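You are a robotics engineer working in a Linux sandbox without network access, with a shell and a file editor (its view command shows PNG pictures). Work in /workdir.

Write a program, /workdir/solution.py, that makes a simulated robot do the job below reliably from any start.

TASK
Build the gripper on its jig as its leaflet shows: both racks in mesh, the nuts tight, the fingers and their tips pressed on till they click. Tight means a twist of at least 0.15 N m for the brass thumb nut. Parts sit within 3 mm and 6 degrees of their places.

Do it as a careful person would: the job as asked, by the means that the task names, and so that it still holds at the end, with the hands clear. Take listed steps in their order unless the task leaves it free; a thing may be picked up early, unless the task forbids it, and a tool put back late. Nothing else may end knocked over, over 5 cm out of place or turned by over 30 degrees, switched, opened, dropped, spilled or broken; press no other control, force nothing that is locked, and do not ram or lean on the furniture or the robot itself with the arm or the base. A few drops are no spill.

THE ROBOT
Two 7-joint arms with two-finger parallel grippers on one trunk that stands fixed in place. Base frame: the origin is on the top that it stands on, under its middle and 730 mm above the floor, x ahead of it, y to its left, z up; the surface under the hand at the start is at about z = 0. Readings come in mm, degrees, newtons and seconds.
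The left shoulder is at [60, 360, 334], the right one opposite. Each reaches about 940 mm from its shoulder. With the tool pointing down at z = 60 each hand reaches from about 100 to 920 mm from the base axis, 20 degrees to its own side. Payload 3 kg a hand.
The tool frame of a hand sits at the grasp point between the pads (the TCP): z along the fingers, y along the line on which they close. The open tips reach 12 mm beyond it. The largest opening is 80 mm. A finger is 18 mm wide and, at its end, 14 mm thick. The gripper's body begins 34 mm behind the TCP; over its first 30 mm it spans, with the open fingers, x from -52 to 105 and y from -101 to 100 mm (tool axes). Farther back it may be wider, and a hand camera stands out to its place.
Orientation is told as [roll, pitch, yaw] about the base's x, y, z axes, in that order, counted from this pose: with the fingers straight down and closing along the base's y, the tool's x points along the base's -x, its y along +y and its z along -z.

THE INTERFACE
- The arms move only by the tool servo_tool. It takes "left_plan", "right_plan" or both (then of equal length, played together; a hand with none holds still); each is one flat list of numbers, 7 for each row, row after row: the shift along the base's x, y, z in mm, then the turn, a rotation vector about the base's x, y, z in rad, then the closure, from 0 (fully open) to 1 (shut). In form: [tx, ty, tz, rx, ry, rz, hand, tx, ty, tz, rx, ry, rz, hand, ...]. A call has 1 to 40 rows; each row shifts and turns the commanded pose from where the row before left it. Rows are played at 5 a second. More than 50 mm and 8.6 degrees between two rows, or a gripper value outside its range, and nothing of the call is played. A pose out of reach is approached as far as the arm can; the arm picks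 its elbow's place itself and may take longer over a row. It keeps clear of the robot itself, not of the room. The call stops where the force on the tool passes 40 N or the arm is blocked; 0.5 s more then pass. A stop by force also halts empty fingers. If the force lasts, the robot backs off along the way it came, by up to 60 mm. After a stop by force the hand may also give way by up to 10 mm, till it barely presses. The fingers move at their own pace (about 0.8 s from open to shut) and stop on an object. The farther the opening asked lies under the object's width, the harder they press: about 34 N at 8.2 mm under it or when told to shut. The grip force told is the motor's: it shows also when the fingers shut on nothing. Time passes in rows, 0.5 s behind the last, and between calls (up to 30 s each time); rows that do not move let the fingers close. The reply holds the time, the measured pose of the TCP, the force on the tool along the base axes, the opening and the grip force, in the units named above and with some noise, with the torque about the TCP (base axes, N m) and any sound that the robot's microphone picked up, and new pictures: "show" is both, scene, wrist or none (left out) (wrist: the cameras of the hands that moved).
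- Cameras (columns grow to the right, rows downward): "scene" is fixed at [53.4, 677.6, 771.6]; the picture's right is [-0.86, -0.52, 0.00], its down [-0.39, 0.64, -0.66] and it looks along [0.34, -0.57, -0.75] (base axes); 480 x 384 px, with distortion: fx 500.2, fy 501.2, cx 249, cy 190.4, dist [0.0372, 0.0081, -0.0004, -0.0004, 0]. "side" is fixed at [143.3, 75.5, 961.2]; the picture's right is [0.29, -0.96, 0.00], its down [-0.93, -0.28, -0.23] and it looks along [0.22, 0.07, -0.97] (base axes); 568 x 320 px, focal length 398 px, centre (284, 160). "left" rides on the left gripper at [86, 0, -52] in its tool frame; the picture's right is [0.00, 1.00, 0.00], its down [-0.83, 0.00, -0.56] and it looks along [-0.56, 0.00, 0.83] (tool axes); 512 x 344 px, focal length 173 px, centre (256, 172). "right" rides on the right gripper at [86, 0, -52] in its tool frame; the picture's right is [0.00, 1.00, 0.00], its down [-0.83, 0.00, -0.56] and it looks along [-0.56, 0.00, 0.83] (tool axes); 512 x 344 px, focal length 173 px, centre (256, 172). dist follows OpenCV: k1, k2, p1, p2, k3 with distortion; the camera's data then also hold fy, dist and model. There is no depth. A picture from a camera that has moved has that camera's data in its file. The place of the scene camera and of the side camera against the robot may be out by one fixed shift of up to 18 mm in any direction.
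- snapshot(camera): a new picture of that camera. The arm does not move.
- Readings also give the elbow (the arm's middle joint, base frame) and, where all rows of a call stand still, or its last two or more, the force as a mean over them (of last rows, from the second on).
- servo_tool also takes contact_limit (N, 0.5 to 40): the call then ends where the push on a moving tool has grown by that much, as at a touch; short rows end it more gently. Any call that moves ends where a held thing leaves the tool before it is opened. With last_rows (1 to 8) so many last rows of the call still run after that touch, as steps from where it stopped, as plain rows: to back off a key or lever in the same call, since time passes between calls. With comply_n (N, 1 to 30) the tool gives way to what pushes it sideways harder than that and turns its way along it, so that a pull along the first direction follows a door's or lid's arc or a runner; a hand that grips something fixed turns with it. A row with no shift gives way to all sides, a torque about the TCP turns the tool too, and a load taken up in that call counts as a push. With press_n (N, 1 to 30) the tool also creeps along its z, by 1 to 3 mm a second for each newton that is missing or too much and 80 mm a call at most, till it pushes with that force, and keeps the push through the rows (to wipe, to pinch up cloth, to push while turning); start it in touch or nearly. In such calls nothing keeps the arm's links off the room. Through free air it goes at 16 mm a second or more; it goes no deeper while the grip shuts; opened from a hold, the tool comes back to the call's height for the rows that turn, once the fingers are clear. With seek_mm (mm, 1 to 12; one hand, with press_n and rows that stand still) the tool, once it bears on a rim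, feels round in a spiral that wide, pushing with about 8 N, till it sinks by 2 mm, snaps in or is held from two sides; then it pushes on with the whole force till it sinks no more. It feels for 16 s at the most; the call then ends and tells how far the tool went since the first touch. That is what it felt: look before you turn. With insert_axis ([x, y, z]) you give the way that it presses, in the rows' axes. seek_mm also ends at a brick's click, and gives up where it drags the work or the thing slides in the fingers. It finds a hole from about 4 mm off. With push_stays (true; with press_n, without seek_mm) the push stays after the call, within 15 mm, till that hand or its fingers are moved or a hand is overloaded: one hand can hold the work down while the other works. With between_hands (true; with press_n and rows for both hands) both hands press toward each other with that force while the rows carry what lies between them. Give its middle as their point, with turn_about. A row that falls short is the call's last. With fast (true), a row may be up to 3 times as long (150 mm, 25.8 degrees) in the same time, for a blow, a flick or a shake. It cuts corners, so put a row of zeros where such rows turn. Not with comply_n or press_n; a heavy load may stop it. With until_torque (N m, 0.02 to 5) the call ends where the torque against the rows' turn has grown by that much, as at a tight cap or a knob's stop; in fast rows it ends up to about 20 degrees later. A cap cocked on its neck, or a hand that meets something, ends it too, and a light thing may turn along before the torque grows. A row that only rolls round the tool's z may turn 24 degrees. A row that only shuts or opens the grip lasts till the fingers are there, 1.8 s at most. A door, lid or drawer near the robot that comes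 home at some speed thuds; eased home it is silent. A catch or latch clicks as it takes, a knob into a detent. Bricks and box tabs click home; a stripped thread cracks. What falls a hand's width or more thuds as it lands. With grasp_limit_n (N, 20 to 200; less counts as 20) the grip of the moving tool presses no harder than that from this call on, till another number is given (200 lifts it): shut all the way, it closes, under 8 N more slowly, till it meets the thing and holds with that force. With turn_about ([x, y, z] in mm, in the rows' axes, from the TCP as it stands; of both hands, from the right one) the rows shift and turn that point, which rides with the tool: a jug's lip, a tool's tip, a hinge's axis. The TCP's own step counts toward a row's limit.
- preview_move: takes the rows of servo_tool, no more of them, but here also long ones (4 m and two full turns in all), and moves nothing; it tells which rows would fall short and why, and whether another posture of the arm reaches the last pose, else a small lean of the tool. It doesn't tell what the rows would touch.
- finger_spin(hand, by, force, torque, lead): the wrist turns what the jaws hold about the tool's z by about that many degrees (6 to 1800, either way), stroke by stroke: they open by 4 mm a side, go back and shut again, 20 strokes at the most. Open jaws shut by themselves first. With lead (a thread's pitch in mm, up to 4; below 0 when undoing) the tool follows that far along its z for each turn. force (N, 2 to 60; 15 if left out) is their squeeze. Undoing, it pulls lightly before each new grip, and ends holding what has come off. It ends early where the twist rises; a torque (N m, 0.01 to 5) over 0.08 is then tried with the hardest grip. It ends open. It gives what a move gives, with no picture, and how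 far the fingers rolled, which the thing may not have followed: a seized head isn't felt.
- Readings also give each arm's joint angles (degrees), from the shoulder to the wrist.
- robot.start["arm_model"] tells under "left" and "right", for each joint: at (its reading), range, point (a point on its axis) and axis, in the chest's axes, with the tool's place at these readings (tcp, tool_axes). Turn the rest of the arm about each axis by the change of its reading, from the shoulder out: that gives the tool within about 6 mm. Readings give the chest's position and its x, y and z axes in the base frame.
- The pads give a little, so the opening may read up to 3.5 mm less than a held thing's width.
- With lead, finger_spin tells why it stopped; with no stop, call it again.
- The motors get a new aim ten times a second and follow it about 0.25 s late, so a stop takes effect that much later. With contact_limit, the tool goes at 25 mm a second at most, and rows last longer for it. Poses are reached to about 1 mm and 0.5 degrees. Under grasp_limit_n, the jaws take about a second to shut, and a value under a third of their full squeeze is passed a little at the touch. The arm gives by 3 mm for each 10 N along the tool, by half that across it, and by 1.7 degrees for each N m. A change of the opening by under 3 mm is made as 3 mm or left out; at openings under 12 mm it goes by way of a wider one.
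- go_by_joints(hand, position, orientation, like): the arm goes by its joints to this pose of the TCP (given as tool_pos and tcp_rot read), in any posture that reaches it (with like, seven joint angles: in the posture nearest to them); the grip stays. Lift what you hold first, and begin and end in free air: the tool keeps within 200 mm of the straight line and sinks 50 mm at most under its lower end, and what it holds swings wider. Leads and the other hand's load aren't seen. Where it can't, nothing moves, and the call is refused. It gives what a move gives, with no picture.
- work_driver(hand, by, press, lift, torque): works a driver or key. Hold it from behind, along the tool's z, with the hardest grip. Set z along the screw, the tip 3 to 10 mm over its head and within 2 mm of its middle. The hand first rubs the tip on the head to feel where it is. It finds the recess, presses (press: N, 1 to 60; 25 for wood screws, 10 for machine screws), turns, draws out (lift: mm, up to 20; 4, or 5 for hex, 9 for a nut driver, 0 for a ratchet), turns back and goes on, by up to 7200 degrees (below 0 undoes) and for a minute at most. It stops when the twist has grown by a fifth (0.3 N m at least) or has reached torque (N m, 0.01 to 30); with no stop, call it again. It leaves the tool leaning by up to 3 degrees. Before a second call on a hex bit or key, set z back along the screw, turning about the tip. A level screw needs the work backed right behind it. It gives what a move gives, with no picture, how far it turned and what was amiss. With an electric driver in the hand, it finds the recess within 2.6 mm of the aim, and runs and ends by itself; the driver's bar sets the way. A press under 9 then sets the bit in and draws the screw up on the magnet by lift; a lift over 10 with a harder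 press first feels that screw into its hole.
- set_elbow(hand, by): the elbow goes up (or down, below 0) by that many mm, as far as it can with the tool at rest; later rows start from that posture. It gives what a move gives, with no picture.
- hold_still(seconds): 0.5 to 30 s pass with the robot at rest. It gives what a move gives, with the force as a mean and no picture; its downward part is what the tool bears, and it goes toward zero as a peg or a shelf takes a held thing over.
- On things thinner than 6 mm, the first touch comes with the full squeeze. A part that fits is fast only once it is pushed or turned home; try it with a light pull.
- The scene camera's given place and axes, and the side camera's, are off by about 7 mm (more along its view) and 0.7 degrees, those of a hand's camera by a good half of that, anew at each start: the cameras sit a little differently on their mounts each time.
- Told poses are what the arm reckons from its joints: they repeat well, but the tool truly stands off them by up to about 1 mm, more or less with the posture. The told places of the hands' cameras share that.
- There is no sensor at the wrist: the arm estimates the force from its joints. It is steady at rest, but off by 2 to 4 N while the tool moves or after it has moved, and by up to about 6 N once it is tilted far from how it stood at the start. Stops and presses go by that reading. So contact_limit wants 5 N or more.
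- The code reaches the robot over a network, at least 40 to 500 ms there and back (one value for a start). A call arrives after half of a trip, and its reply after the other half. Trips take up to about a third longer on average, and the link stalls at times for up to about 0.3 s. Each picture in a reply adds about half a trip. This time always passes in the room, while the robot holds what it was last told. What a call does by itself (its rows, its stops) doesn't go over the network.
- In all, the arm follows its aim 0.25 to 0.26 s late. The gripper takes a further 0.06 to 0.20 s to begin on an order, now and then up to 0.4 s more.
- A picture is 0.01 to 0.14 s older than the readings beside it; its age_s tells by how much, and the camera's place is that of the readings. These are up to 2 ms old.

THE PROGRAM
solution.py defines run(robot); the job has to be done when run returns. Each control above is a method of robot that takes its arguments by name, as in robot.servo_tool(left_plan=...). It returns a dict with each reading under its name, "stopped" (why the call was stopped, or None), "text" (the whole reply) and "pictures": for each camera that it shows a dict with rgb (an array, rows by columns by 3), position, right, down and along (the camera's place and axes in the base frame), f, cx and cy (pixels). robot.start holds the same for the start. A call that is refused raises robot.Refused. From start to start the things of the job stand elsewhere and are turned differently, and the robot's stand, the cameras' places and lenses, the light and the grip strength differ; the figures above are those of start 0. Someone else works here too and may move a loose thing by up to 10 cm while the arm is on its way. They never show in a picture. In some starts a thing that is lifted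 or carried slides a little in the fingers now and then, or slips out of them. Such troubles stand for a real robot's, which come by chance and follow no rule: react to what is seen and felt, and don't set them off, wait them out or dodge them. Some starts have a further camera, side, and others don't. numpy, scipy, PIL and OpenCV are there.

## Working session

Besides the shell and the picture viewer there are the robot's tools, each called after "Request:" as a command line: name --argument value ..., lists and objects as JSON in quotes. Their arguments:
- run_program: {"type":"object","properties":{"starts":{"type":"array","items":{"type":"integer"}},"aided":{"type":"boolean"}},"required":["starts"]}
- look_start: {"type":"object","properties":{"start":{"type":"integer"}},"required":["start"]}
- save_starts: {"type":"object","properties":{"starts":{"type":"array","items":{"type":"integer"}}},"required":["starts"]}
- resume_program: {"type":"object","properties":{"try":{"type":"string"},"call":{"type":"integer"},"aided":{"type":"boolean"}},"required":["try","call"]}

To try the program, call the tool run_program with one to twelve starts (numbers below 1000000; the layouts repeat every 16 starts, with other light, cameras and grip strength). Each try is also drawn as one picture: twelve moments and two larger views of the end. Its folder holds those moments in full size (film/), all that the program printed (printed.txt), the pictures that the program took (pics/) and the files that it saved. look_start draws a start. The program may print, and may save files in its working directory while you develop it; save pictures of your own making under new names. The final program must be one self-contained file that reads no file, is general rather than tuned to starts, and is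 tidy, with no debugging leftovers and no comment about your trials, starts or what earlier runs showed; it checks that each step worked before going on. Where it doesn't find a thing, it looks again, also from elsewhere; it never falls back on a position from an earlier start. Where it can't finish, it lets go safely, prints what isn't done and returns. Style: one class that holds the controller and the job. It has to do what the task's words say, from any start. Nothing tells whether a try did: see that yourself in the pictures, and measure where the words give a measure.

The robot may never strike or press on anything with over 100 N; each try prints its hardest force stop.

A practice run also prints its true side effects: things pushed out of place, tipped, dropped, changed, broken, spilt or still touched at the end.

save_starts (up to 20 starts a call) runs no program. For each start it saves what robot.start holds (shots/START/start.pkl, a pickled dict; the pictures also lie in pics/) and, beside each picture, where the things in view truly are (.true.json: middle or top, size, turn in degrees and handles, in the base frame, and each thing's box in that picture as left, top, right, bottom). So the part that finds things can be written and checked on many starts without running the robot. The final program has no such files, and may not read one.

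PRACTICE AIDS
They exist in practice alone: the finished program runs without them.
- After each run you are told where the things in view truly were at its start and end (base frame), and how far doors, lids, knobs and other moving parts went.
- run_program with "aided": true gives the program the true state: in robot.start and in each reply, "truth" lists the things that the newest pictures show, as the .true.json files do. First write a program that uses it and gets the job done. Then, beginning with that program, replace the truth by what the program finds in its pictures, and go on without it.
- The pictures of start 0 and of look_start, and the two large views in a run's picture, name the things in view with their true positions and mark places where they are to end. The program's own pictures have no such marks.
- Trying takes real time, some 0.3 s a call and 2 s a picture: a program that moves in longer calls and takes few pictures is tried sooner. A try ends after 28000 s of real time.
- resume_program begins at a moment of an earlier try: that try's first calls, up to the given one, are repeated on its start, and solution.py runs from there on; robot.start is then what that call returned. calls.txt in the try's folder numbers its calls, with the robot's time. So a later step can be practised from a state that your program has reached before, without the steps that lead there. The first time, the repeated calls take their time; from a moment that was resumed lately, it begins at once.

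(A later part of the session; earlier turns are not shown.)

```bash
cd /workdir/dev; wc -l *.py | tail -40; cat build.sh; cat f_job.py
```

```text
     8 s7.py
     7 sv.py
    17 sv2.py
     5 t1.py
    49 t10.py
    30 t2.py
    16 t3.py
    15 t4.py
    23 t5.py
    27 t6.py
    15 t7.py
    14 t8.py
    19 t9.py
     5 u1.py
    15 u2.py
     8 u3.py
    10 u4.py
     8 u5.py
     9 u6.py
    25 w1.py
    22 w10.py
    17 w2.py
    13 w3.py
    19 w4.py
    21 w5.py
     8 w6.py
    18 w7.py
    13 w8.py
    16 w9.py
    35 x_collect.py
    89 x_debug.py
    19 x_drop.py
    37 x_heap.py
    21 x_probe.py
    19 x_resume.py
    15 x_survey.py
    25 y1.py
     4 y2.py
    20 y3.py
  3180 total
#!/bin/sh
cd /workdir/dev; cat a_geom.py b_parts.py c_vision.py c_search.py d_arm.py d_kinds.py "$@" > ../solution.py

    # ------------------------------------------------------------ planning

    def efforts(self, grips, places, chosen, relief, setting=None, gap=RELEASE, floor=0):
        """What it costs to hold a part at the places by the chosen grips, as an array [hand, place, grip].
        `setting` is the part's kind, if it is to be set down on the bench there."""
        exact = (places[:, None] @ grips.tools[chosen]).reshape(-1, 4, 4)
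        tools = eased(setting, places, grips.tools[chosen]).reshape(-1, 4, 4) if setting else exact
        openings = np.tile(np.round(grips.widths[chosen] + gap), len(places))
        costs = np.tile(grips.costs[chosen], len(places)) / 2 + (lean_of(tools) / 60) ** 2 + (lean_of(exact) - lean_of(tools)) / 12
        for opening in np.unique(openings):
            costs[openings == opening] += crowding(relief, tools[openings == opening], int(opening), floor)
        result = np.full((2, len(places), len(chosen)), np.inf)
        for row, (hand, side) in zip(result, SIDES.items()):
            across = -side * tools[:, 1, 3]
            own = np.where(across < 480, costs + 3 * ramp(across, 300, 480), np.inf)
            own[own < np.inf] += awkwardness(self.arms[hand], relief, tools[own < np.inf], 50)
            row[:, chosen] = own.reshape(len(places), -1)
        return result

    def takes(self, part, relief, chosen=None):
        """What it costs to take the part where it lies, as an array [hand, twin, grip]."""
        kind, floor = part.kind, part.pose[2, 3] * (part.pose[2, 2] > 0.99)
        chosen = np.ones_like(kind.grips.final) if chosen is None else chosen
        change = np.array([0.7 * (hand != self.hand) for hand in SIDES])[:, None, None]
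        return self.efforts(kind.grips, part.pose @ kind.twins, chosen, relief, gap=GAP, floor=floor) + change + part.demerits

    def places(self):
        """Where each part is to end, by its step's name."""
        places = {'jig': self.built['jig'].pose}
        for name, _, seat, offset in self.steps:
            places[name] = places[seat] @ offset
        return places

    def finished(self, heights, count=None):
        """The map with the first `count` steps' parts drawn in at their places."""
        for name, kind, _, _ in self.steps[:count]:
            draw(heights, kind.body, self.places()[name], 1)
        return heights

    def free_places(self, part, rests):
        """Poses in which the part could be set down in the rests, at roomy spots of the mat that lie well apart."""
        room = CELL * cv2.distanceTransform(np.uint8(self.mat & (make_relief(self.heights(part)).bare == 0)), cv2.DIST_L2, 3)
        spots = MAP_CORNER + CELL * (np.moveaxis(np.indices(MAP_SIZE), 0, -1) + 0.5)
        away = np.linalg.norm(spots - self.built['jig'].pose[:2, 3] + [80, 0], axis=2)
        cramped = ramp(np.linalg.norm(np.abs(spots) - np.abs(self.arms['left'].points[0, :2]), axis=2), 260, 160)
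        merit = np.where(room > part.body.radius + 10, np.minimum(room, 90) - away / 8 - 50 * cramped, -np.inf)
        found = []
        while len(found) < 7 and merit.max() > -np.inf:
            found.append(spots[np.unravel_index(merit.argmax(), MAP_SIZE)])
            merit[np.linalg.norm(spots - found[-1], axis=2) < 80] = -np.inf
        return np.array([shift(*spot, 0) @ turn(EZ, a) @ shift(*-apply(rest, part.body.middle)[:2], 0) @ rest
                         for spot in found for a in range(0, 360, 30) for rest in rests]).reshape(-1, 4, 4)

    def plans(self, part, goal):
        """Ways to take the part, best first: straight to its goal, or else to a spot where a better grip is possible."""
        kind, grips, relief = part.kind, part.kind.grips, make_relief(self.heights(part))
        fitting = self.efforts(grips, goal @ kind.twins, grips.final, relief)
        onward = fitting.min(1, keepdims=True)
        for hand, twin, grip in cheapest(self.takes(part, relief, np.isfinite(onward).any((0, 1))) + onward, 5):
            twins = kind.twins[[i for i, in cheapest(fitting[hand, :, grip], 3)]]
            yield make_plan(hand, kind.twins[twin], grips, grip, twins=twins)
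        taking, (_, holds, sets) = self.takes(part, relief), usable_grips(kind)
        for _ in range(3):
            yield from self.detours(part, taking, onward, relief)
            fit_for = (holds & np.isfinite(onward).any((0, 1))).any(1)
            onward = np.where(sets[fit_for].any(0), 0, np.inf)[None, None]

    def detours(self, part, taking, onward, relief):
        """Plans that set the part down elsewhere, judged also by the grips that could follow there."""
        kind, grips = part.kind, part.kind.grips
        rests, holds, sets = usable_grips(kind)
        wanted, first = np.isfinite(onward).any((0, 1)), taking.min(1, keepdims=True)
        shared = sets & np.isfinite(first).any((0, 1)) & (holds & wanted).any(1, keepdims=True)
        places = self.free_places(part, rests[shared.any(1)][:3])
        if not len(places):
            return
        chosen = np.isin(np.arange(len(wanted)), cheapest(np.where(shared.any(0), first.min((0, 1)), np.inf), 24))
        setting = first + self.efforts(grips, places, chosen, relief, kind)
        total, twins = np.full_like(setting, np.inf), kind.twins[::kind.folds // 6 or 1]
        for count, (i,) in enumerate(cheapest(setting.min((0, 2)), 120)):
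            then = (self.efforts(grips, places[i] @ twins, wanted, relief, gap=GAP) + onward).min((1, 2))
            total[:, i] = setting[:, i] + np.minimum(then, then[::-1] + 0.7)[:, None]
            if count > 22 and np.isfinite(total).any((0, 2)).sum() > 8:
                break
        for hand, grip in cheapest(total.min(1), 4):
            yield make_plan(hand, kind.twins[taking[hand, :, grip].argmin()], grips, grip,
                            spots=[places[i] for i, in cheapest(total[hand, :, grip], 6)])

    def rough_plans(self, part):
        """Plans that only get a part out of a corner: they grip it at any angle, and it turns between the pads."""
        grips = rough_grips(part.kind, part.pose)
        costs = self.efforts(grips, part.pose[None], grips.widths < 80 - GAP, make_relief(self.heights(part)), gap=GAP)
        for hand, _, grip in cheapest(costs + np.random.default_rng(part.doubts).random(costs.shape), 6):
            yield make_plan(hand, np.eye(4), grips, grip, rough=True)

    def places_for_held(self):
        """Places where the hand could set down what it holds, best first, and last of all where that came from."""
        part, relief = self.held.part, make_relief(self.heights())
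        grip = SimpleNamespace(tools=inverse(self.held.pose)[None], widths=np.array([self.held.width]), costs=np.zeros(1))
        places = self.free_places(part, usable_grips(part.kind)[0])
        if len(places):
            costs = self.efforts(grip, places, np.ones(1, bool), relief, part.kind)[list(SIDES).index(self.hand), :, 0]
            yield from (places[i] for i, in cheapest(costs, 8))
        yield self.held.source

    # ------------------------------------------------------------ taking and setting down

    def approach(self, tool, height, opening=None):
        """Goes to `height` over the tool pose by way of a second viewpoint. Returns both pictures, or None."""
        wide, low = make_relief(self.with_margin(self.heights())).wide, raised(tool, height)
        for x, y in ((-50, 20), (0, 50), (0, -50), (0, 0)):
            aside = shift(*(tool[:2, :2] @ (x, y)), 35) @ low
            aside = raised(aside, max(0, 14 - clearance(wide, aside[None], self.riders(opening))[0]))
            if aside[2, 3] < low[2, 3] + (120 if x or y else 300) and self.travel(aside, [low, tool], opening):
                views = [self.look()]
                self.check_loose(views[0], tool[:3, 3])
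                return views + [self.look()] if self.travel(low) else None
        return None

    def check_loose(self, view, point):
        """Notes the loose parts near the point that are no longer where they were. An empty hand stops for that."""
        for part in self.loose:
            if part.pose is not None and np.linalg.norm(part.pose[:2, 3] - point[:2]) < 200:
                hiders = self.things(part) + [(TRUNK, np.eye(4))]
                shown = len(visible_edges(part.body, part.pose, view, hiders + [(part.body, part.pose)])[0])
                pull = stiffness([2, 2, 1, 1, 1, 4])
                if shown > 0.35 * len(part.body.points) and fit_pose(part.body.alone, part.pose, [view], pull, (4, 3, 2), hiders)[1] < 0.3:
                    self.lose(part, part.pose[:3, 3])
                    if not self.held:
                        raise Trouble('a %s is not where it was' % part.kind.name)

    def refit(self, part, views):
        """Fits a loose part's pose anew. Raises Trouble if it isn't there."""
        part.pose, agreed = fit_lying(part.kind, part.pose, views, (6, 4, 3, 2, 1.5, 1.5), self.things(part))
        if agreed < least_agreement(part):
            self.lose(part, part.pose[:3, 3])
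            raise Trouble('a %s is not where it was' % part.kind.name)

    def study(self, part):
        """Looks closely at what the survey can't tell: how a pinion's teeth stand, which way a tip's socket faces."""
        if part.studied or part.kind.name not in ('pinion', 'tip'):
            return
        middle, relief = apply(part.pose, part.body.middle), make_relief(self.heights())
        hands = [hand for hand in (self.hand, *SIDES) if self.vantages(hand, relief, middle, 0, 0, 130)]
        self.use(hands[0] if hands else self.hand)
        views = list(self.look_at(middle, [(0, 0, 130)])) or list(self.look_at(middle, [(0, 20, 170), (180, 20, 170)]))
        if not views:
            raise Trouble("the %s can't be seen from near" % part.kind.name)
        if part.kind.name == 'pinion':
            self.refit(part, views)
            part.pose = part.pose @ turn(EZ, tooth_turn(views, part.pose))
        else:
            self.find_socket(part, middle, views)
        part.studied = True

    def find_socket(self, part, middle, views):
        """Turns a tip's pose so that its socket is on the side that looks hollow."""
        about, hiders = shift(*part.body.middle), self.things(part)
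        guesses = [part.pose @ about @ turn(EX, a) @ inverse(about) for a in (0, 90, 180, 270)]
        floor = apply(part.pose, part.body.hull)[:, 2].min()
        guesses = [raised(p, floor - apply(p, part.body.hull)[:, 2].min()) for p in guesses]
        fits = sorted((fit_lying(part.kind, p, views, (5, 3, 2, 1.5), hiders) for p in guesses), key=lambda fit: -fit[1])
        if fits[0][1] < least_agreement(part):
            self.lose(part, middle)
            raise Trouble('a tip is not where it was')
        merits = []
        for p, agreed in fits:
            wishes = [(np.degrees(np.arctan2(-p[1, 2], -p[0, 2])), 48 if p[2, 2] > -0.5 else 5, 120)] * int(p[2, 2] < 0.5)
            seen = [hollowness(view, fit_lying(part.kind, p, [view], (3, 2, 1.5), hiders)[0], hiders)
                    for view in self.look_at(middle, wishes)]
            merits.append(next((one for one in seen if one is not None), 0.003) + 0.003 * agreed)
            if merits[-1] > 0.015:
                break
        part.pose = fits[int(np.argmax(merits))][0]

    def take(self, part, plan):
        """Grips the part and lifts it. False if the arm can't get there. A like grip counts as worse from now on."""
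        grips, grip, width = part.kind.grips, plan.grip, plan.width
        alike = ramp(np.sum(grips.tools[:, :3, :3] * grip[:3, :3], axis=(1, 2)), 2.85, 3)
        part.demerits[plan.hand] += (0.6 + part.demerits[plan.hand] / 2) * alike
        self.use(list(SIDES)[plan.hand])
        views = self.approach(part.pose @ plan.twin @ grip, 30, width + GAP)
        if not views:
            return False
        self.refit(part, views)
        tool = part.pose @ plan.twin @ grip
        if np.linalg.norm(difference(raised(tool, 30), self.tool()) * [1, 1, 1, 40, 40, 40]) > 16:
            raise Trouble('the %s lies otherwise than thought' % part.kind.name)
        self.move(raised(tool, 30))
        self.settle(raised(tool, 30))
        if self.lower(24, 4, 8) or self.lower(self.tool()[2, 3] - tool[2, 3]):
            self.move(raised(self.aim, 1.5))
            if self.tool()[2, 3] > tool[2, 3] + 4:
                raise Trouble('the fingers met something over the %s' % part.kind.name)
        slip = difference(np.eye(4), inverse(self.tool()) @ tool) * [1, 0, 1, 0, 1, 0]
        self.set_opening(0)
        if not (4 if plan.rough else width - 4.5) < self.opening() < width + 2.5:
            self.set_opening(width + GAP)
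            raise Trouble("the %s wasn't gripped well" % part.kind.name)
        self.held = SimpleNamespace(part=part, pose=nudged(np.eye(4), slip) @ inverse(grip), width=width,
                                    opening=self.opening(), source=part.pose @ plan.twin, down=-tool[2, :3], rough=plan.rough)
        part.pose, part.misses = None, 0
        self.move(raised(self.aim, 15), 5)
        return True

    def refit_held(self, view):
        """Fits the held part's pose in the hand anew. Raises Trouble if it has slid too far, or can't be made out."""
        held, to_tool = self.held, inverse(view.tool)
        riding = SimpleNamespace(**{**vars(view), 'camera': to_tool @ view.camera,
                                    'hiders': [(b, to_tool @ p) for b, p in view.hiders[:-1]]})
        group = [(held.part.body, held.pose)]
        ray = unit((apply(held.pose, held.part.body.middle) - riding.camera[:3, 3]) * [1, 0, 1])
        pull = stiffness([0.6, 0.3, 0.1, 0.15, 0.15, 0.4], np.array([np.cross(EY, ray), EY, ray]).T)
        downs = unit(np.array([held.down, -view.tool[2, :3]]) * [1, 0, 1])
        slides = [shift(*far * down) for down in downs[downs @ ray < 0.9] for far in range(4, 22)]
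        slide = max(slides, key=lambda p: agreement([edge_equations(group, p, riding, 1.5)]), default=np.eye(4))
        (change, agreed), (slide, better) = (fit_pose(group, p, [riding], pull, (3, 2, 1.5, 1.5), sway=0.02)
                                             for p in (np.eye(4), slide))
        slid = better > max(agreed + 0.08, 0.35)
        held.pose = (slide if slid else change) @ held.pose
< truncated lines 265-289 >
... part.pose[:3, 3])
                return
        raise Trouble('no place to set the %s down' % part.kind.name)

    def move_aside(self, part):
        """Takes a part to a spot where it is out of the way, and within reach to the end. Tells whether it did."""
        self.study(part)
        taking, relief = self.takes(part, make_relief(self.heights(part))), make_relief(self.finished(self.heights(part)))
        for plan in chain(self.detours(part, taking, np.zeros_like(part.demerits), relief), self.rough_plans(part)):
            if self.take(part, plan):
                self.set_down(plan.spots)
                return True
        return False

    def from_jig(self, part):
        return np.linalg.norm(part.pose[:2, 3] - self.built['jig'].pose[:2, 3])

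    def hemmed_in(self):
        """The loose parts that no hand could take once the assembly has grown to where they are wanted."""
        for part in self.loose:
            count = max(i for i, step in enumerate(self.steps) if step[1] is part.kind)
            if part.pose is not None and self.from_jig(part) < 200:
                if self.takes(part, make_relief(self.finished(self.heights(part), count))).min() == np.inf:
                    yield part

    # ------------------------------------------------------------ fitting

    def refit_assembly(self, views, seat=None, newest=None):
        """Fits all that is built and can't slide as one, and then the seat of the next part and the jaws by themselves."""
        jaws = [part for names in JAWS for part in self.jaw(names)]
        group, pull = self.assembly(newest, *jaws), stiffness([1.5, 1.5, 1.5, 0.3, 0.3, 0.5])
        hiders = [(part.body, part.pose) for part in [newest, *jaws] if part]
        self.move_assembly(fit_pose(group, self.jig_as_seen[self.hand], views, pull, (3, 2, 1.5, 1.5), hiders)[0])
        if seat and all(seat is not other for other in (self.built['jig'], *jaws)):
            seat.pose, _ = fit_seated(seat, seat.pose, views, self.things(seat))
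        for names in JAWS * bool(jaws):
            jaw, places = self.jaw(names), self.places()
            group = [(part.body, inverse(places[names[0]]) @ places[name]) for part, name in zip(jaw, names)]
            p, _ = fit_jaw(group, places[names[0]], jaw[0].pose, views, self.things(*jaw))
            for part, (_, offset) in zip(jaw, group):
                part.pose = p @ offset

    def jaw(self, names):
        """A rack and what sits on it, once the cover holds the racks in."""
        return [self.built[name] for name in names if name in self.built and 'cover' in self.built]

    def slide(self, rack):
        """How far the rack of that name stands from its place, along its length."""
        return (inverse(self.places()[rack]) @ self.built[rack].pose)[0, 3]

    def tool_over(self, place, height):
        return place @ shift(0, 0, height) @ inverse(self.held.pose)

    def height_over(self, place):
        return (inverse(place) @ self.tool() @ self.held.pose)[2, 3]

    def sink(self, place, height, step):
        """Lowers the held part along its seat's axis to that height. Tells whether it touched before."""
        goal = shift(*place[:3, 2] * min(height - self.height_over(place), -0.1)) @ self.aim
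        return bool(self.play(line(self.aim, goal, step), contact_limit=6))

    def push(self, place, force, **options):
        self.play([], 10, press_n=force, insert_axis=(-place[:3, 2]).tolist(), **options)

    def line_up(self, seat, offset, views):
        """Brings the held part just over its place, going by the pictures. Returns that place."""
        entry = self.held.part.kind.entry
        self.refit_held(views[-1])
        self.refit_assembly(views, seat)
        self.move(self.tool_over(seat.pose @ offset, entry + 20), 10)
        if self.sink(seat.pose @ offset, entry + 5, 3):
            raise Trouble('the %s met something over its place' % self.held.part.kind.name)
        self.play([], 2)
        views = [views[0], self.look()]
        self.refit_held(views[-1])
        self.refit_assembly(views, seat)
        self.settle(self.tool_over(seat.pose @ offset, entry + 5))
        return seat.pose @ offset

    def insert(self, place):
        """Lets the held part down into its place, feeling for the way in where it catches. Tells whether it is in."""
        kind, self.clicked = self.held.part.kind, False
        deep = 7.2 if kind.name == 'nut' else kind.entry - 5 if kind.press else 1.8
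        if not any(self.sink(place, height, step) for height, step in ((kind.entry - 3, 1.2), (3, 2.5), (-3.5, 1.2))):
            return self.clicked
        for force, width in ((8, 3), (12, 4))[:1 if kind.press else 2]:
            if self.height_over(place) > deep:
                self.push(place, force, seek_mm=width)
        if not -4.5 < self.height_over(place) <= deep + (kind.name == 'nut'):
            return False
        for force in (kind.press, 30) * bool(kind.press):
            if not self.clicked:
                self.push(place, force)
        return self.clicked or not kind.press

    def roll_to(self, angle, **options):
        """Turns the hand about its own axis till its last joint stands at that angle from its middle."""
        arm = self.arms[self.hand]
        now = self.reading[self.hand + '_joint angles'][6] - np.degrees(arm.low[6] + arm.high[6]) / 2
        by = angle - now * np.sign(arm.axes[6] @ arm.tool[:3, 2])
        count = int(abs(by) / 23) + 1
        return self.play([self.aim @ turn(EZ, by * (i + 1) / count) for i in range(count)], 1, **options)

    def start_thread(self, place):
        """Gives the held nut its first turn. One that has sunk down the stud without meeting a thread is upside down."""
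        if self.height_over(place) < 2:
            over = shift(*2 * NUT.middle) @ turn(EX, 180)
            self.held.pose, self.held.source = self.held.pose @ over, self.held.source @ over
            raise Trouble('the nut is upside down')
        self.roll_to(STROKE / 2)

    def tighten(self, nut, place):
        """Runs the nut down its stud, and on till the pads have slipped on it for some strokes. Tells whether it is tight."""
        point, hard = np.r_[nut.pose[:2, 3], place[2, 3] + 21.7], 0
        for stroke in range(20):
            self.set_opening(27)
            self.roll_to(-STROKE / 2)
            upright = pose(point, Rotation.align_vectors([-place[:3, 2]], [self.aim[:3, 2]])[0].as_matrix() @ self.aim[:3, :3])
            if self.play(line(self.aim, upright, 4), contact_limit=8):
                raise Trouble('the fingers met something over the nut')
            self.settle(upright)
            self.set_opening(0)
            if self.opening() < 15:
                break
            hard = hard + 1 if self.roll_to(STROKE / 2, until_torque=TIGHT) else 0
            if hard:
                self.roll_to(STROKE / 2)
            if hard >= 4 and stroke >= 10:
                break
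        self.set_opening(27)
        self.roll_to(0)
        self.move(raised(self.aim, 30), 10)
        return hard > 0

    def fit(self, name, seat, offset, twins):
        """Fits the held part on its seat and lets go. False if the arm can't get there or the part won't go in."""
        part = self.held.part
        for twin in [*twins, *twins][:3]:
            views = self.approach(self.tool_over(seat.pose @ offset @ twin, 0), part.kind.entry + 20)
            if views and self.insert(self.line_up(seat, offset @ twin, views)):
                if part.kind.name == 'nut':
                    self.start_thread(seat.pose @ offset)
                self.release()
                tight = part.kind.name != 'nut' or self.tighten(part, seat.pose @ offset)
                self.confirm(name, part, seat, offset)
                self.remarks += ['the %s may not be tight' % name] * (not tight)
                return True
            if views:
                self.back_out(part.kind.entry + 10)
                part.studied = False
        return False

    def confirm(self, name, part, seat, offset):
        """Counts the part as built if it is seen to sit on its seat. Else it counts as loose, and Trouble is raised."""
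        self.built[name], self.loose = part, [other for other in self.loose if other is not part]
        if not self.sits(part, seat, offset):
            self.loose.append(self.built.pop(name))
            raise Trouble("the %s doesn't sit in its place" % name)

    def sits(self, part, seat, offset):
        """Looks whether a part sits on its seat, if need be also from elsewhere."""
        views, heights = [], np.arange(0, part.kind.entry + 3, 3)
        around = self.look_at(apply(seat.pose @ offset, part.body.middle), [(bearing, 40, 150) for bearing in (180, 270, 90)])
        for view in chain([self.look()], around):
            views.append(view)
            self.refit_assembly(views, seat, part)
            goal = seat.pose @ offset
            part.pose, agreed = fit_seated(part, goal, views, self.things(part), heights if len(views) > 1 else (0,))
            error = difference(np.eye(4), inverse(goal) @ part.pose)
            if agreed > 0.45 and np.linalg.norm(error[int(part.kind.play[0] > 1):3]) < 2.5:
                return True
        if agreed < 0.35:
            self.lose(part, goal[:3, 3])
        return agreed >= 0.35 and abs(error[2]) < (6 if part.kind.press else 2)

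    def centre_jaws(self):
        """Measures where the racks have slid to, and draws one back by its tip. Done when both are in place."""
        middle = apply(self.built['jig'].pose, (0, 0, 100))
        self.refit_assembly(list(self.look_at(middle, [(180, 15, 170), (180, 45, 150)])) or [self.look()])
        rack, _, tip = max(JAWS, key=lambda names: abs(self.slide(names[0])))
        places, slid = self.places(), self.slide(rack)
        if abs(slid) < 1.5:
            return True
        for a in (0, 180):
            tool = pose(apply(self.built[tip].pose, (0, 0, 16)), (places[tip] @ turn(EZ, a) @ DOWN)[:3, :3])
            if self.travel(raised(tool, 30), [tool], 36):
                self.settle(raised(tool, 30))
                if not self.lower(30, 3):
                    self.set_opening(22)
                    self.play(line(self.aim, shift(*-slid * places[rack][:3, 0]) @ self.aim, 1.5), 2, contact_limit=15)
                self.set_opening(36)
                self.back_out()
                return False
        self.use(next(hand for hand in SIDES if hand != self.hand))
        return False

    # ------------------------------------------------------------ the job

    def persist(self, work, tries):
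        """Does the work till it tells that it is done. After a trouble the hand backs out and is emptied."""
        for _ in range(tries):
            try:
                self.free_arm()
                if self.held:
                    self.set_down()
                if self.lost_at is not None:
                    self.find_again()
                if work():
                    return True
            except (Trouble, self.robot.Refused) as trouble:
                print('Trying again: %s.' % trouble)
                self.back_out()
        return False

    def back_out(self, height=30):
        self.aim = self.tool()
        with suppress(Trouble):
            self.play(line(self.aim, raised(self.aim, height), 10), 2)

    def make_room(self):
        """Moves aside a part that the assembly would hem in. Done when there is none that can be moved."""
        return not any(self.move_aside(part) for part in self.hemmed_in())

    def work_on(self, name, kind, seat, offset):
        """Brings a part of the kind a move nearer to its place. Done when it sits there."""
        if all(part.pose is None for part in self.loose if part.kind is kind):
            self.find_again()
        goal, placed = seat.pose @ offset, [part for part in self.loose if part.pose is not None]
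        parts = sorted((part for part in placed if part.kind is kind),
                       key=lambda part: (self.from_jig(part) > 70, part.demerits.max() > 2.5))
        for part in parts:
            off = apply(part.pose, part.body.middle) - apply(goal, part.body.middle)
            if np.linalg.norm(off * [0.5, 0.5, 1]) < 1.9 and not kind.press and kind.name != 'nut':
                self.confirm(name, part, seat, offset)
                return True
            part.misses += 1
            if part.misses % 3 == 0:
                self.lose(part, part.pose[:3, 3])
                raise Trouble("the %s can't be taken as it seems to lie" % kind.name)
            self.study(part)
            for plan in chain(self.rough_plans(part) if part.misses > 4 else (), self.plans(part, goal)):
                if self.take(part, plan):
                    if self.fit(name, seat, offset, plan.twins):
                        return True
                    self.set_down(plan.spots)
                    return False
        for part, other in product(parts, placed):
            if 0 < np.linalg.norm(other.pose[:2, 3] - part.pose[:2, 3]) < 150:
                with_it, without = (self.takes(part, make_relief(self.heights(*gone))) for gone in ([part], [part, other]))
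                if np.isfinite(without).sum() > np.isfinite(with_it).sum() and self.move_aside(other):
                    return False
        if any(self.move_aside(part) for part in parts):
            return False
        for part in parts:
            self.lose(part, part.pose[:3, 3])
        raise Trouble('no way to take a %s' % kind.name if parts else 'no %s was found' % kind.name)

    def advance(self):
        """Works on the first step that isn't done. Pinion and racks are checked anew as long as no cover holds them."""
        for name, kind, seat, offset in self.steps:
            if name not in self.built:
                if name == 'second rack' and abs(self.slide('first rack')) > 1.5:
                    offset = offset @ shift(self.slide('first rack'), 0, 0)
                return self.work_on(name, kind, self.built[seat], offset)
            if kind.name in ('pinion', 'rack') and 'first rack' in self.built and 'cover' not in self.built:
                self.confirm(name, self.built[name], self.built[seat], offset)
        return True

    def build(self):
        try:
            self.survey()
            self.persist(self.make_room, 6)
            if all(self.persist(self.advance, 24) for _ in 2 * self.steps):
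                if not self.persist(self.centre_jaws, 8):
                    self.remarks.append('the racks may have slid from their places')
        except (Trouble, self.robot.Refused) as trouble:
            print('Giving up: %s.' % trouble)
        self.persist(lambda: self.park() or True, 2)
        self.remarks += ["the %s isn't fitted" % name for name, *_ in self.steps if name not in self.built]
        print('Not done: %s.' % '; '.join(self.remarks) if self.remarks else 'The gripper is built.')


def run(robot):
    GripperBuilder(robot).build()
```

```bash
cd /workdir/dev; cat e_motion.py
```

```text
# ---------------------------------------------------------------- the controller and the job

PARKED = {'left': shift(330, 640, 380) @ turn(EZ, 30) @ DOWN, 'right': shift(350, -520, 380) @ turn(EZ, -30) @ DOWN}
SURVEY = [(430, 520, 0, 25), (430, 320, 0, 25), (430, 120, 0, 25), (430, -80, 0, 25),
          (200, -110, 0, 34), (220, 100, 0, 34), (250, 300, 0, 34), (220, 500, 20, 34)]
UNSEEN = body([box(0, 900, -800, 900, 0, 70), box(545, 900, -800, 900, 0, 140), box(600, 900, -800, 900, 0, 265)], 2000)
JAWS = [[side + name for name in (' rack', ' finger', ' tip')] for side in ('first', 'second')]
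GAP, RELEASE = 9, 7
TIGHT, STROKE = 0.15, 274


class Trouble(Exception):
    """A step didn't work."""


class GripperBuilder:
    """Builds the gripper on its jig, part by part."""

    def __init__(self, robot):
        self.robot, self.reading = robot, robot.start
        chest = np.array(robot.start['chest position'], float)
        self.arms = {hand: make_arm(robot.start['arm_model'][hand], chest) for hand in SIDES}
        self.lens = inverse(self.tool('left')) @ told_place(robot.start['pictures']['left'])
        self.hand, self.aim, self.closure = 'left', self.tool('left'), 0.0
        self.mounts, self.jig_as_seen, self.remarks, self.trail, self.fixtures = {}, {}, [], [], []
        self.steps = make_steps()
        self.loose = [SimpleNamespace(kind=kind, body=kind.body, pose=None, studied=False, doubts=0, misses=0,
                                      demerits=np.zeros((2, 1, len(kind.grips.tools)))) for _, kind, _, _ in self.steps]
        self.built, self.held, self.lost_at, self.clicked, self.searches = {}, None, None, False, 0
        self.ground, self.mat = np.zeros(MAP_SIZE, np.float32), np.zeros(MAP_SIZE, bool)
        draw(self.ground, UNSEEN, np.eye(4), 4)

    # ------------------------------------------------------------ readings and plain moves

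    def tool(self, hand=None):
        hand = hand or self.hand
        turned = Rotation.from_euler('xyz', self.reading[hand + '_tcp_rot'], degrees=True).as_matrix()
        return pose(self.reading[hand + '_tool_pos'], turned) @ DOWN

    def opening(self):
        return self.reading[self.hand + '_gripper_width']

    def play(self, path, rest=0, **options):
        """Plays the poses as rows, then `rest` still ones. Returns why the arm stopped early, or None."""
        path = list(path) + [path[-1] if len(path) else self.aim] * rest
        for i in range(0, len(path), 40):
            rows = plan_rows(self.aim, path[i:i + 40], self.closure)
            self.reading = self.robot.servo_tool(**{self.hand + '_plan': rows}, **options)
            self.aim = self.tool() if self.reading['stopped'] or 'press_n' in options else path[i:i + 40][-1]
            self.clicked |= 'snap' in self.reading['text'] or 'click' in self.reading['text']
            if self.held and self.opening() < self.held.opening - 4:
                part, self.held = self.held.part, None
                self.lose(part, self.aim[:3, 3])
                raise Trouble('the %s slipped out of the fingers' % part.kind.name)
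            if self.reading['stopped']:
                return self.reading['stopped']
        return None

    def lose(self, part, point):
        """Notes that a part has to be looked for, and round which point of the bench."""
        part.pose, part.doubts, self.lost_at = None, part.doubts + 1, point * [1, 1, 0]

    def move(self, goal, step=20):
        if self.play(line(self.aim, goal, step, step / 5), 2):
            raise Trouble('the arm was stopped on its way')

    def settle(self, goal):
        """Brings the tool's reading onto the goal by aiming past it."""
        for _ in range(4):
            error = difference(self.tool(), goal)
            if np.linalg.norm(error[:2]) < 0.25 and np.degrees(np.linalg.norm(error[3:])) < 0.3:
                return
            self.move(nudged(self.aim, error), 10)

    def lower(self, depth, step=1.5, limit=6):
        """Goes straight down. Tells whether something was touched."""
        return depth > 0 and bool(self.play(line(self.aim, raised(self.aim, -depth), step), contact_limit=limit))

    def set_opening(self, width):
        self.closure = float(np.clip(1 - width / 80, 0, 1))
        self.play([], 2)

    def in_reach(self, path):
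        path = path[::-1][::len(path) // 40 + 1][::-1]
        try:
            reply = self.robot.preview_move(**{self.hand + '_plan': plan_rows(self.aim, path, self.closure)})
        except self.robot.Refused:
            return False
        return 'fall short' not in reply['text']

    def things(self, *without):
        """All that stands on the bench, as (body, pose)."""
        return self.fixtures + [(t.body, t.pose) for t in [*self.built.values(), *self.loose]
                                if t.pose is not None and all(t is not other for other in without)]

    def heights(self, *without):
        heights = self.ground.copy()
        for b, p in self.things(*without):
            draw(heights, b, p, 1)
        return heights

    def with_margin(self, heights):
        """An empty hand keeps over the height of the parts everywhere, since someone may have moved one."""
        return heights if self.held else np.maximum(heights, 55)

    def riders(self, opening=None):
        """Points on what the hand holds and on the hand, while it goes over to that opening; in tool axes."""
        points = hand_points(*np.unique(np.linspace(self.opening(), opening or self.opening(), 3).round()))
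        if not self.held:
            return points
        b = self.held.part.body
        return np.r_[points, apply(self.held.pose, np.r_[b.points, b.hull])]

    def routes(self, goal, points):
        """Ways to the goal, as their corners: up, across at a height that clears the bench, and down."""
        arm, start = self.arms[self.hand], self.aim
        relief = make_relief(self.with_margin(self.heights()))
        now, (end,) = np.radians(self.reading[self.hand + '_joint angles']), postures(arm, goal[None])[0]
        count = int(max(np.abs(end - now).max() / 0.1, np.linalg.norm(goal[:3, 3] - start[:3, 3]) / 12)) + 2
        shares = np.linspace(0, 1, count)[:, None]
        seeds = now + shares * (end - now)
        arc = forward(arm, seeds)[2]
        first, last = difference(arc[0], start), difference(arc[-1], goal)
        arc = np.array([nudged(p, (1 - s) * first + s * last) for p, s in zip(arc, shares)])
        chord = start[:3, 3] + shares * (goal[:3, 3] - start[:3, 3])
        for bow, bulge in ((0, 0), (1, 0), (1, 70), (0, 150)):
            swing = arc.copy()
            swing[:, :2, 3] = chord[:, :2] + bow * (arc[:, :2, 3] - chord[:, :2])
            swing[:, 0, 3] += bulge * 4 * shares[:, 0] * (1 - shares[:, 0])
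            swing[:, 2, 3] = chord[:, 2]
            joints, reached = solve(arm, swing, seeds, 12)
            room = np.minimum(clearance(relief.wide, swing, points) - (24 if self.held else 14),
                              wrist_clearance(relief.wrist, arm, joints) - 10)
            swing[:, 2, 3] = upper_hull(chord[:, 2] - np.minimum(room, 0))
            joints, reached = solve(arm, swing, joints, 12)
            if reached[1:].all() and swing[:, 2, 3].max() < 480 and joints[:, 3].max() < max(np.radians(170), now[3] + 0.02):
                yield [swing[0], *swing[::-1][:-1:3][::-1], goal]

    def travel(self, goal, onward=(), opening=None):
        """Goes to the goal clear of all on the bench, if it and the poses onward are in reach. Tells whether it went.
        The fingers go to the opening once they are clear."""
        for corners in self.routes(goal, self.riders(opening)):
            if self.in_reach([*corners, *onward]):
                if opening and abs(opening - self.opening()) > 2 and corners[0][2, 3] > self.aim[2, 3] + 1:
                    self.move(corners[0])
                self.closure = 1 - opening / 80 if opening else self.closure
                self.trail = self.trail[-12:] + corners[:-1]
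                steps = [(20, 6)] + [(40, 8)] * (len(corners) - 2) + [(15, 4)]
                if self.play([p for a, b, step in zip([self.aim] + corners, corners, steps) for p in line(a, b, *step)], 2):
                    raise Trouble('the arm was stopped on its way')
                return True
        return False

    def use(self, hand):
        """Parks the hand at work if it is another, and makes sure that the new one's camera is known."""
        if hand != self.hand:
            self.park()
            self.hand, self.aim, self.closure, self.trail = hand, self.tool(hand), 0.0, []
        if hand not in self.mounts and self.built:
            self.calibrate()

    def free_arm(self):
        """Goes back the way it came for as long as the arm has no way to its parking place."""
        while self.trail and not any(map(self.in_reach, self.routes(PARKED[self.hand], self.riders()))):
            self.move(self.trail.pop())

    def park(self):
        self.free_arm()
        if not self.travel(PARKED[self.hand], opening=None if self.held else 80):
            raise Trouble('no way to park the %s arm' % self.hand)

    # ------------------------------------------------------------ looking

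    def look(self):
        picture = self.robot.snapshot(camera=self.hand)['pictures'][self.hand]
        view = make_view(picture, self.mounts.get(self.hand, np.eye(4)), self.tool(), self.opening())
        if self.held:
            view.hiders.append((self.held.part.body, view.tool @ self.held.pose))
        return view

    def vantages(self, hand, relief, point, bearing, slant, distance):
        """Tool poses, best first, from which the camera sees the point at about that bearing, slant and distance."""
        tools, costs = [], []
        for yaw, lean, farther, off in product(range(0, 360, 20), (-20, 0, 20, 40), (0, 45, 100), (0, -25, 25)):
            ray = apply(turn(EZ, bearing + off) @ turn(EY, slant), -EZ)
            turned = turn(EZ, bearing + yaw) @ turn(EY, lean) @ DOWN
            right, down, along = ray @ (turned @ self.lens)[:3, :3]
            if abs(right) < 0.8 * along and -0.7 * along < down < (0.4 - abs(right)) * along:
                tools.append(pose(point - (distance + farther) * ray - apply(turned, self.lens[:3, 3]), turned[:3, :3]))
                costs.append(farther / 60 + abs(off) / 50 + abs(lean) / 60 + abs(right) + 0.5 * max(-down - 0.2, 0))
        tools = np.array(tools)
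        roomy = SimpleNamespace(bare=relief.tight, tight=relief.wide, wide=relief.wide)
        costs = np.array(costs) + crowding(roomy, raised(tools, -15), 80, 15)
        tools, costs = tools[costs < np.inf], costs[costs < np.inf]
        costs += 3 * awkwardness(self.arms[hand], relief, tools, 0)
        return [tools[i] for i in np.argsort(costs)[:4] if costs[i] < np.inf]

    def look_at(self, point, wishes):
        """Pictures of the point from each (bearing, slant, distance) that the arm can get to, one by one."""
        relief = make_relief(self.heights())
        for wish in wishes:
            if any(self.travel(tool, [raised(tool, 50)], 80) for tool in self.vantages(self.hand, relief, point, *wish)):
                yield self.look()

    def assembly(self, *without):
        return [(t.body, inverse(self.built['jig'].pose) @ t.pose) for t in self.built.values()
                if all(t is not other for other in without)]

    def move_assembly(self, jig):
        change = jig @ np.linalg.inv(self.built['jig'].pose)
        for thing in self.built.values():
            thing.pose = change @ thing.pose

    def calibrate(self):
        """Finds how the camera truly sits on the hand, from pictures of the jig taken all round it."""
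        jig = self.built['jig'].pose
        wishes = [(180, 10, 210), (250, 40, 170), (310, 25, 150), (180, 45, 150), (110, 40, 170), (50, 25, 150)]
        views = list(self.look_at(apply(jig, (0, 0, 40)), wishes))
        fits = [fit_mount(self.assembly(), jig, views, shift(0, 0, z)) for z in (0, -10, 10) if len(views) > 2]
        jig, mount, agreed = max(fits, key=lambda fit: fit[2], default=(None, None, 0))
        if agreed < 0.4:
            raise Trouble("the %s hand's pictures don't show the jig as expected" % self.hand)
        self.mounts[self.hand], self.jig_as_seen[self.hand] = mount, jig
        self.move_assembly(jig)

    def sweep(self, offset, height):
        """Pictures of the whole bench from above."""
        views = []
        for x, y, yaw, lean in SURVEY:
            turned = turn(EZ, yaw) @ turn(EY, lean) @ DOWN
            eye = np.array([x + offset[0], y + offset[1], height])
            if self.travel(pose(eye - apply(turned, self.lens[:3, 3]), turned[:3, :3]), opening=4):
                views.append(self.look())
        return views

    def survey(self):
        """Finds the jig, the leaflet's stand and the parts, and maps the bench."""
        self.hand, self.aim = 'right', self.tool('right')
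        self.use('left')
        views = []
        for offset, height in (((0, 0), 280), ((-30, 70), 330)):
            views += self.sweep(offset, height)
            if not self.built:
                self.find_jig(views)
            if self.built:
                self.use('left')
                for view in views:
                    view.camera = view.told @ self.mounts['left']
                volume = self.bench_volume(views)
                self.find_parts(volume, views)
                if not self.missing():
                    break
        if not self.built:
            raise Trouble("the jig wasn't found")
        self.map_bench(volume, views)

    def find_jig(self, views):
        places = search(make_volume(views, (150, -300), (600, 600)), make_template(JIG, np.eye(4)), 'any', 180, 3)
        fits = [(score, *fit_pose(JIG.alone, p, views, stiffness([8, 8, 1, 0.3, 0.3, 5]), sway=2)) for score, p in places]
        score, p, _ = max(fits, key=lambda fit: fit[0] + fit[2], default=(0, None, 0))
        if score > 0.7:
            self.built['jig'] = SimpleNamespace(body=JIG, pose=p)

    def bench_volume(self, views):
        x, y = self.built['jig'].pose[:2, 3]
        return make_volume(views, (0, max(y - 450, -780)), (x + 230, min(y + 370, 940)))

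    def find_parts(self, volume, views, fallen=False):
        """Gives a place to the loose parts that have none, where the pictures show one of their kind."""
        found, jig = [], self.built['jig'].pose[:3, 3]
        for kind in {part.kind.name: part.kind for part in self.missing()}.values():
            rests = list(kind.rests if fallen else kind.rests[:1])
            for score, p in likely_poses(volume, kind, rests + [raised(rests[0], BLOCK_HEIGHT)] * (kind.name == 'cover'), 5):
                p, agreed = fit_lying(kind, p, views, (2.5, 2, 1.5), sway=1)
                if agreed > 0.4 and score + agreed > 1.05 and p[1, 3] > jig[1] - 345:
                    found.append((score + agreed, kind, p))
        for _, kind, p in sorted(found, key=lambda one: -one[0]):
            part = next((part for part in self.missing() if part.kind is kind), None)
            points = apply(p, kind.body.points)
            if part and all(np.mean(depth_outside(b, apply(inverse(q), points)) < 3) < 0.3 for b, q in self.things()):
                part.pose, part.studied = p, False
                if kind.name == 'cover' and p[2, 3] > BLOCK_HEIGHT - 3 and not part.doubts:
                    self.fixtures.append((BLOCK, p))

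    def map_bench(self, volume, views):
        """Replaces the cautious first map by what was seen. The neighbour's side is left well alone."""
        stand = find_leaflet(volume, views)
        if stand is None:
            raise Trouble("the leaflet's stand wasn't found")
        self.ground[:] = 0
        self.fixtures.append((LEAFLET, stand))
        beside = shift(*self.built['jig'].pose[:2, 3], 0)
        draw(self.ground, NEIGHBOUR, beside)
        first = np.round((volume.corner - MAP_CORNER) / CELL).astype(int)
        piece = tuple(slice(i, i + n) for i, n in zip(first, volume.spots.shape))
        known = make_relief(self.heights()).bare[piece]
        self.ground[piece] = np.maximum(self.ground[piece], strange_heights(volume, known))
        self.mat[piece] = ((volume.filled[0] < 0.5) | (widened(known, 8) > 0)) & (volume.spots[..., 1] > beside[1, 3] - 280)

    def missing(self):
        return [part for part in self.loose if part.pose is None]

    def find_again(self):
        """Looks for the parts without a place: round where one was lost, on the assembly, and all over the bench."""
        point, self.lost_at = self.lost_at, None
        if self.missing() and point is not None:
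            self.find_on_bench(list(self.look_at(point, [(180, 5, 260), (270, 30, 250), (90, 30, 250), (180, 35, 230)])))
        if self.missing():
            self.find_on_assembly()
        if self.missing():
            self.use('left')
            self.searches += 1
            self.find_on_bench(self.sweep(apply(turn(EZ, 130 * self.searches), (0, 40, 0)), 260 + 35 * (self.searches % 3)))

    def find_on_bench(self, views):
        """Finds missing parts in the views. One that the survey took for a strange thing is wiped off the bench's map."""
        missing = self.missing()
        self.find_parts(self.bench_volume(views), views, fallen=True)
        for part in missing:
            if part.pose is not None and not part.doubts:
                shadow = np.zeros_like(self.ground)
                draw(shadow, part.body, part.pose, 8)
                self.ground[shadow > 0] = 0
            if part.pose is not None:
                self.tell_rest(part)

    def find_on_assembly(self):
        middle = apply(self.built['jig'].pose, (0, 0, 60))
        views = list(self.look_at(middle, [(180, 40, 205), (270, 40, 205), (90, 40, 205), (0, 20, 210), (225, 15, 200)]))
        for part in self.missing() * (len(views) > 2):
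            p, agreed = fit_tumbled(part.kind, views, middle, 100, self.things())
            if agreed > max(0.6 - 0.02 * self.searches, 0.5):
                part.pose, part.studied = p, False

    def tell_rest(self, part):
        """Tells from near on which side a part has come to lie, or how it leans on something."""
        middle, kind, hiders = apply(part.pose, part.body.middle), part.kind, self.things(part)
        views = list(self.look_at(middle, [(180, 45, 140), (270, 45, 140), (90, 45, 140), (0, 10, 140)]))
        if len(views) > 1:
            volume, starts = make_volume(views, middle[:2] - 90, middle[:2] + 90), [part.pose]
            starts += [p for _, p in likely_poses(volume, kind, kind.rests, 3)
                       if np.linalg.norm(apply(p, part.body.middle)[:2] - middle[:2]) < 20]
            fits = [fit_lying(kind, p, views, (5, 3, 2, 1.5), hiders) for p in starts]
            glint = 0.14 * (kind.name == 'nut')    # a nut's collar is lost in its shine when it faces up
            part.pose, agreed = max(fits, key=lambda fit: fit[1] - glint * (fit[0][2, 2] > 0.9))
            leaning, better = fit_tumbled(kind, views, middle, 70, hiders) if agreed < 0.62 else (None, 0)
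            if better > max(agreed + 0.11, 0.55):
                part.pose = leaning
            elif agreed < least_agreement(part):
                self.lose(part, middle)
```

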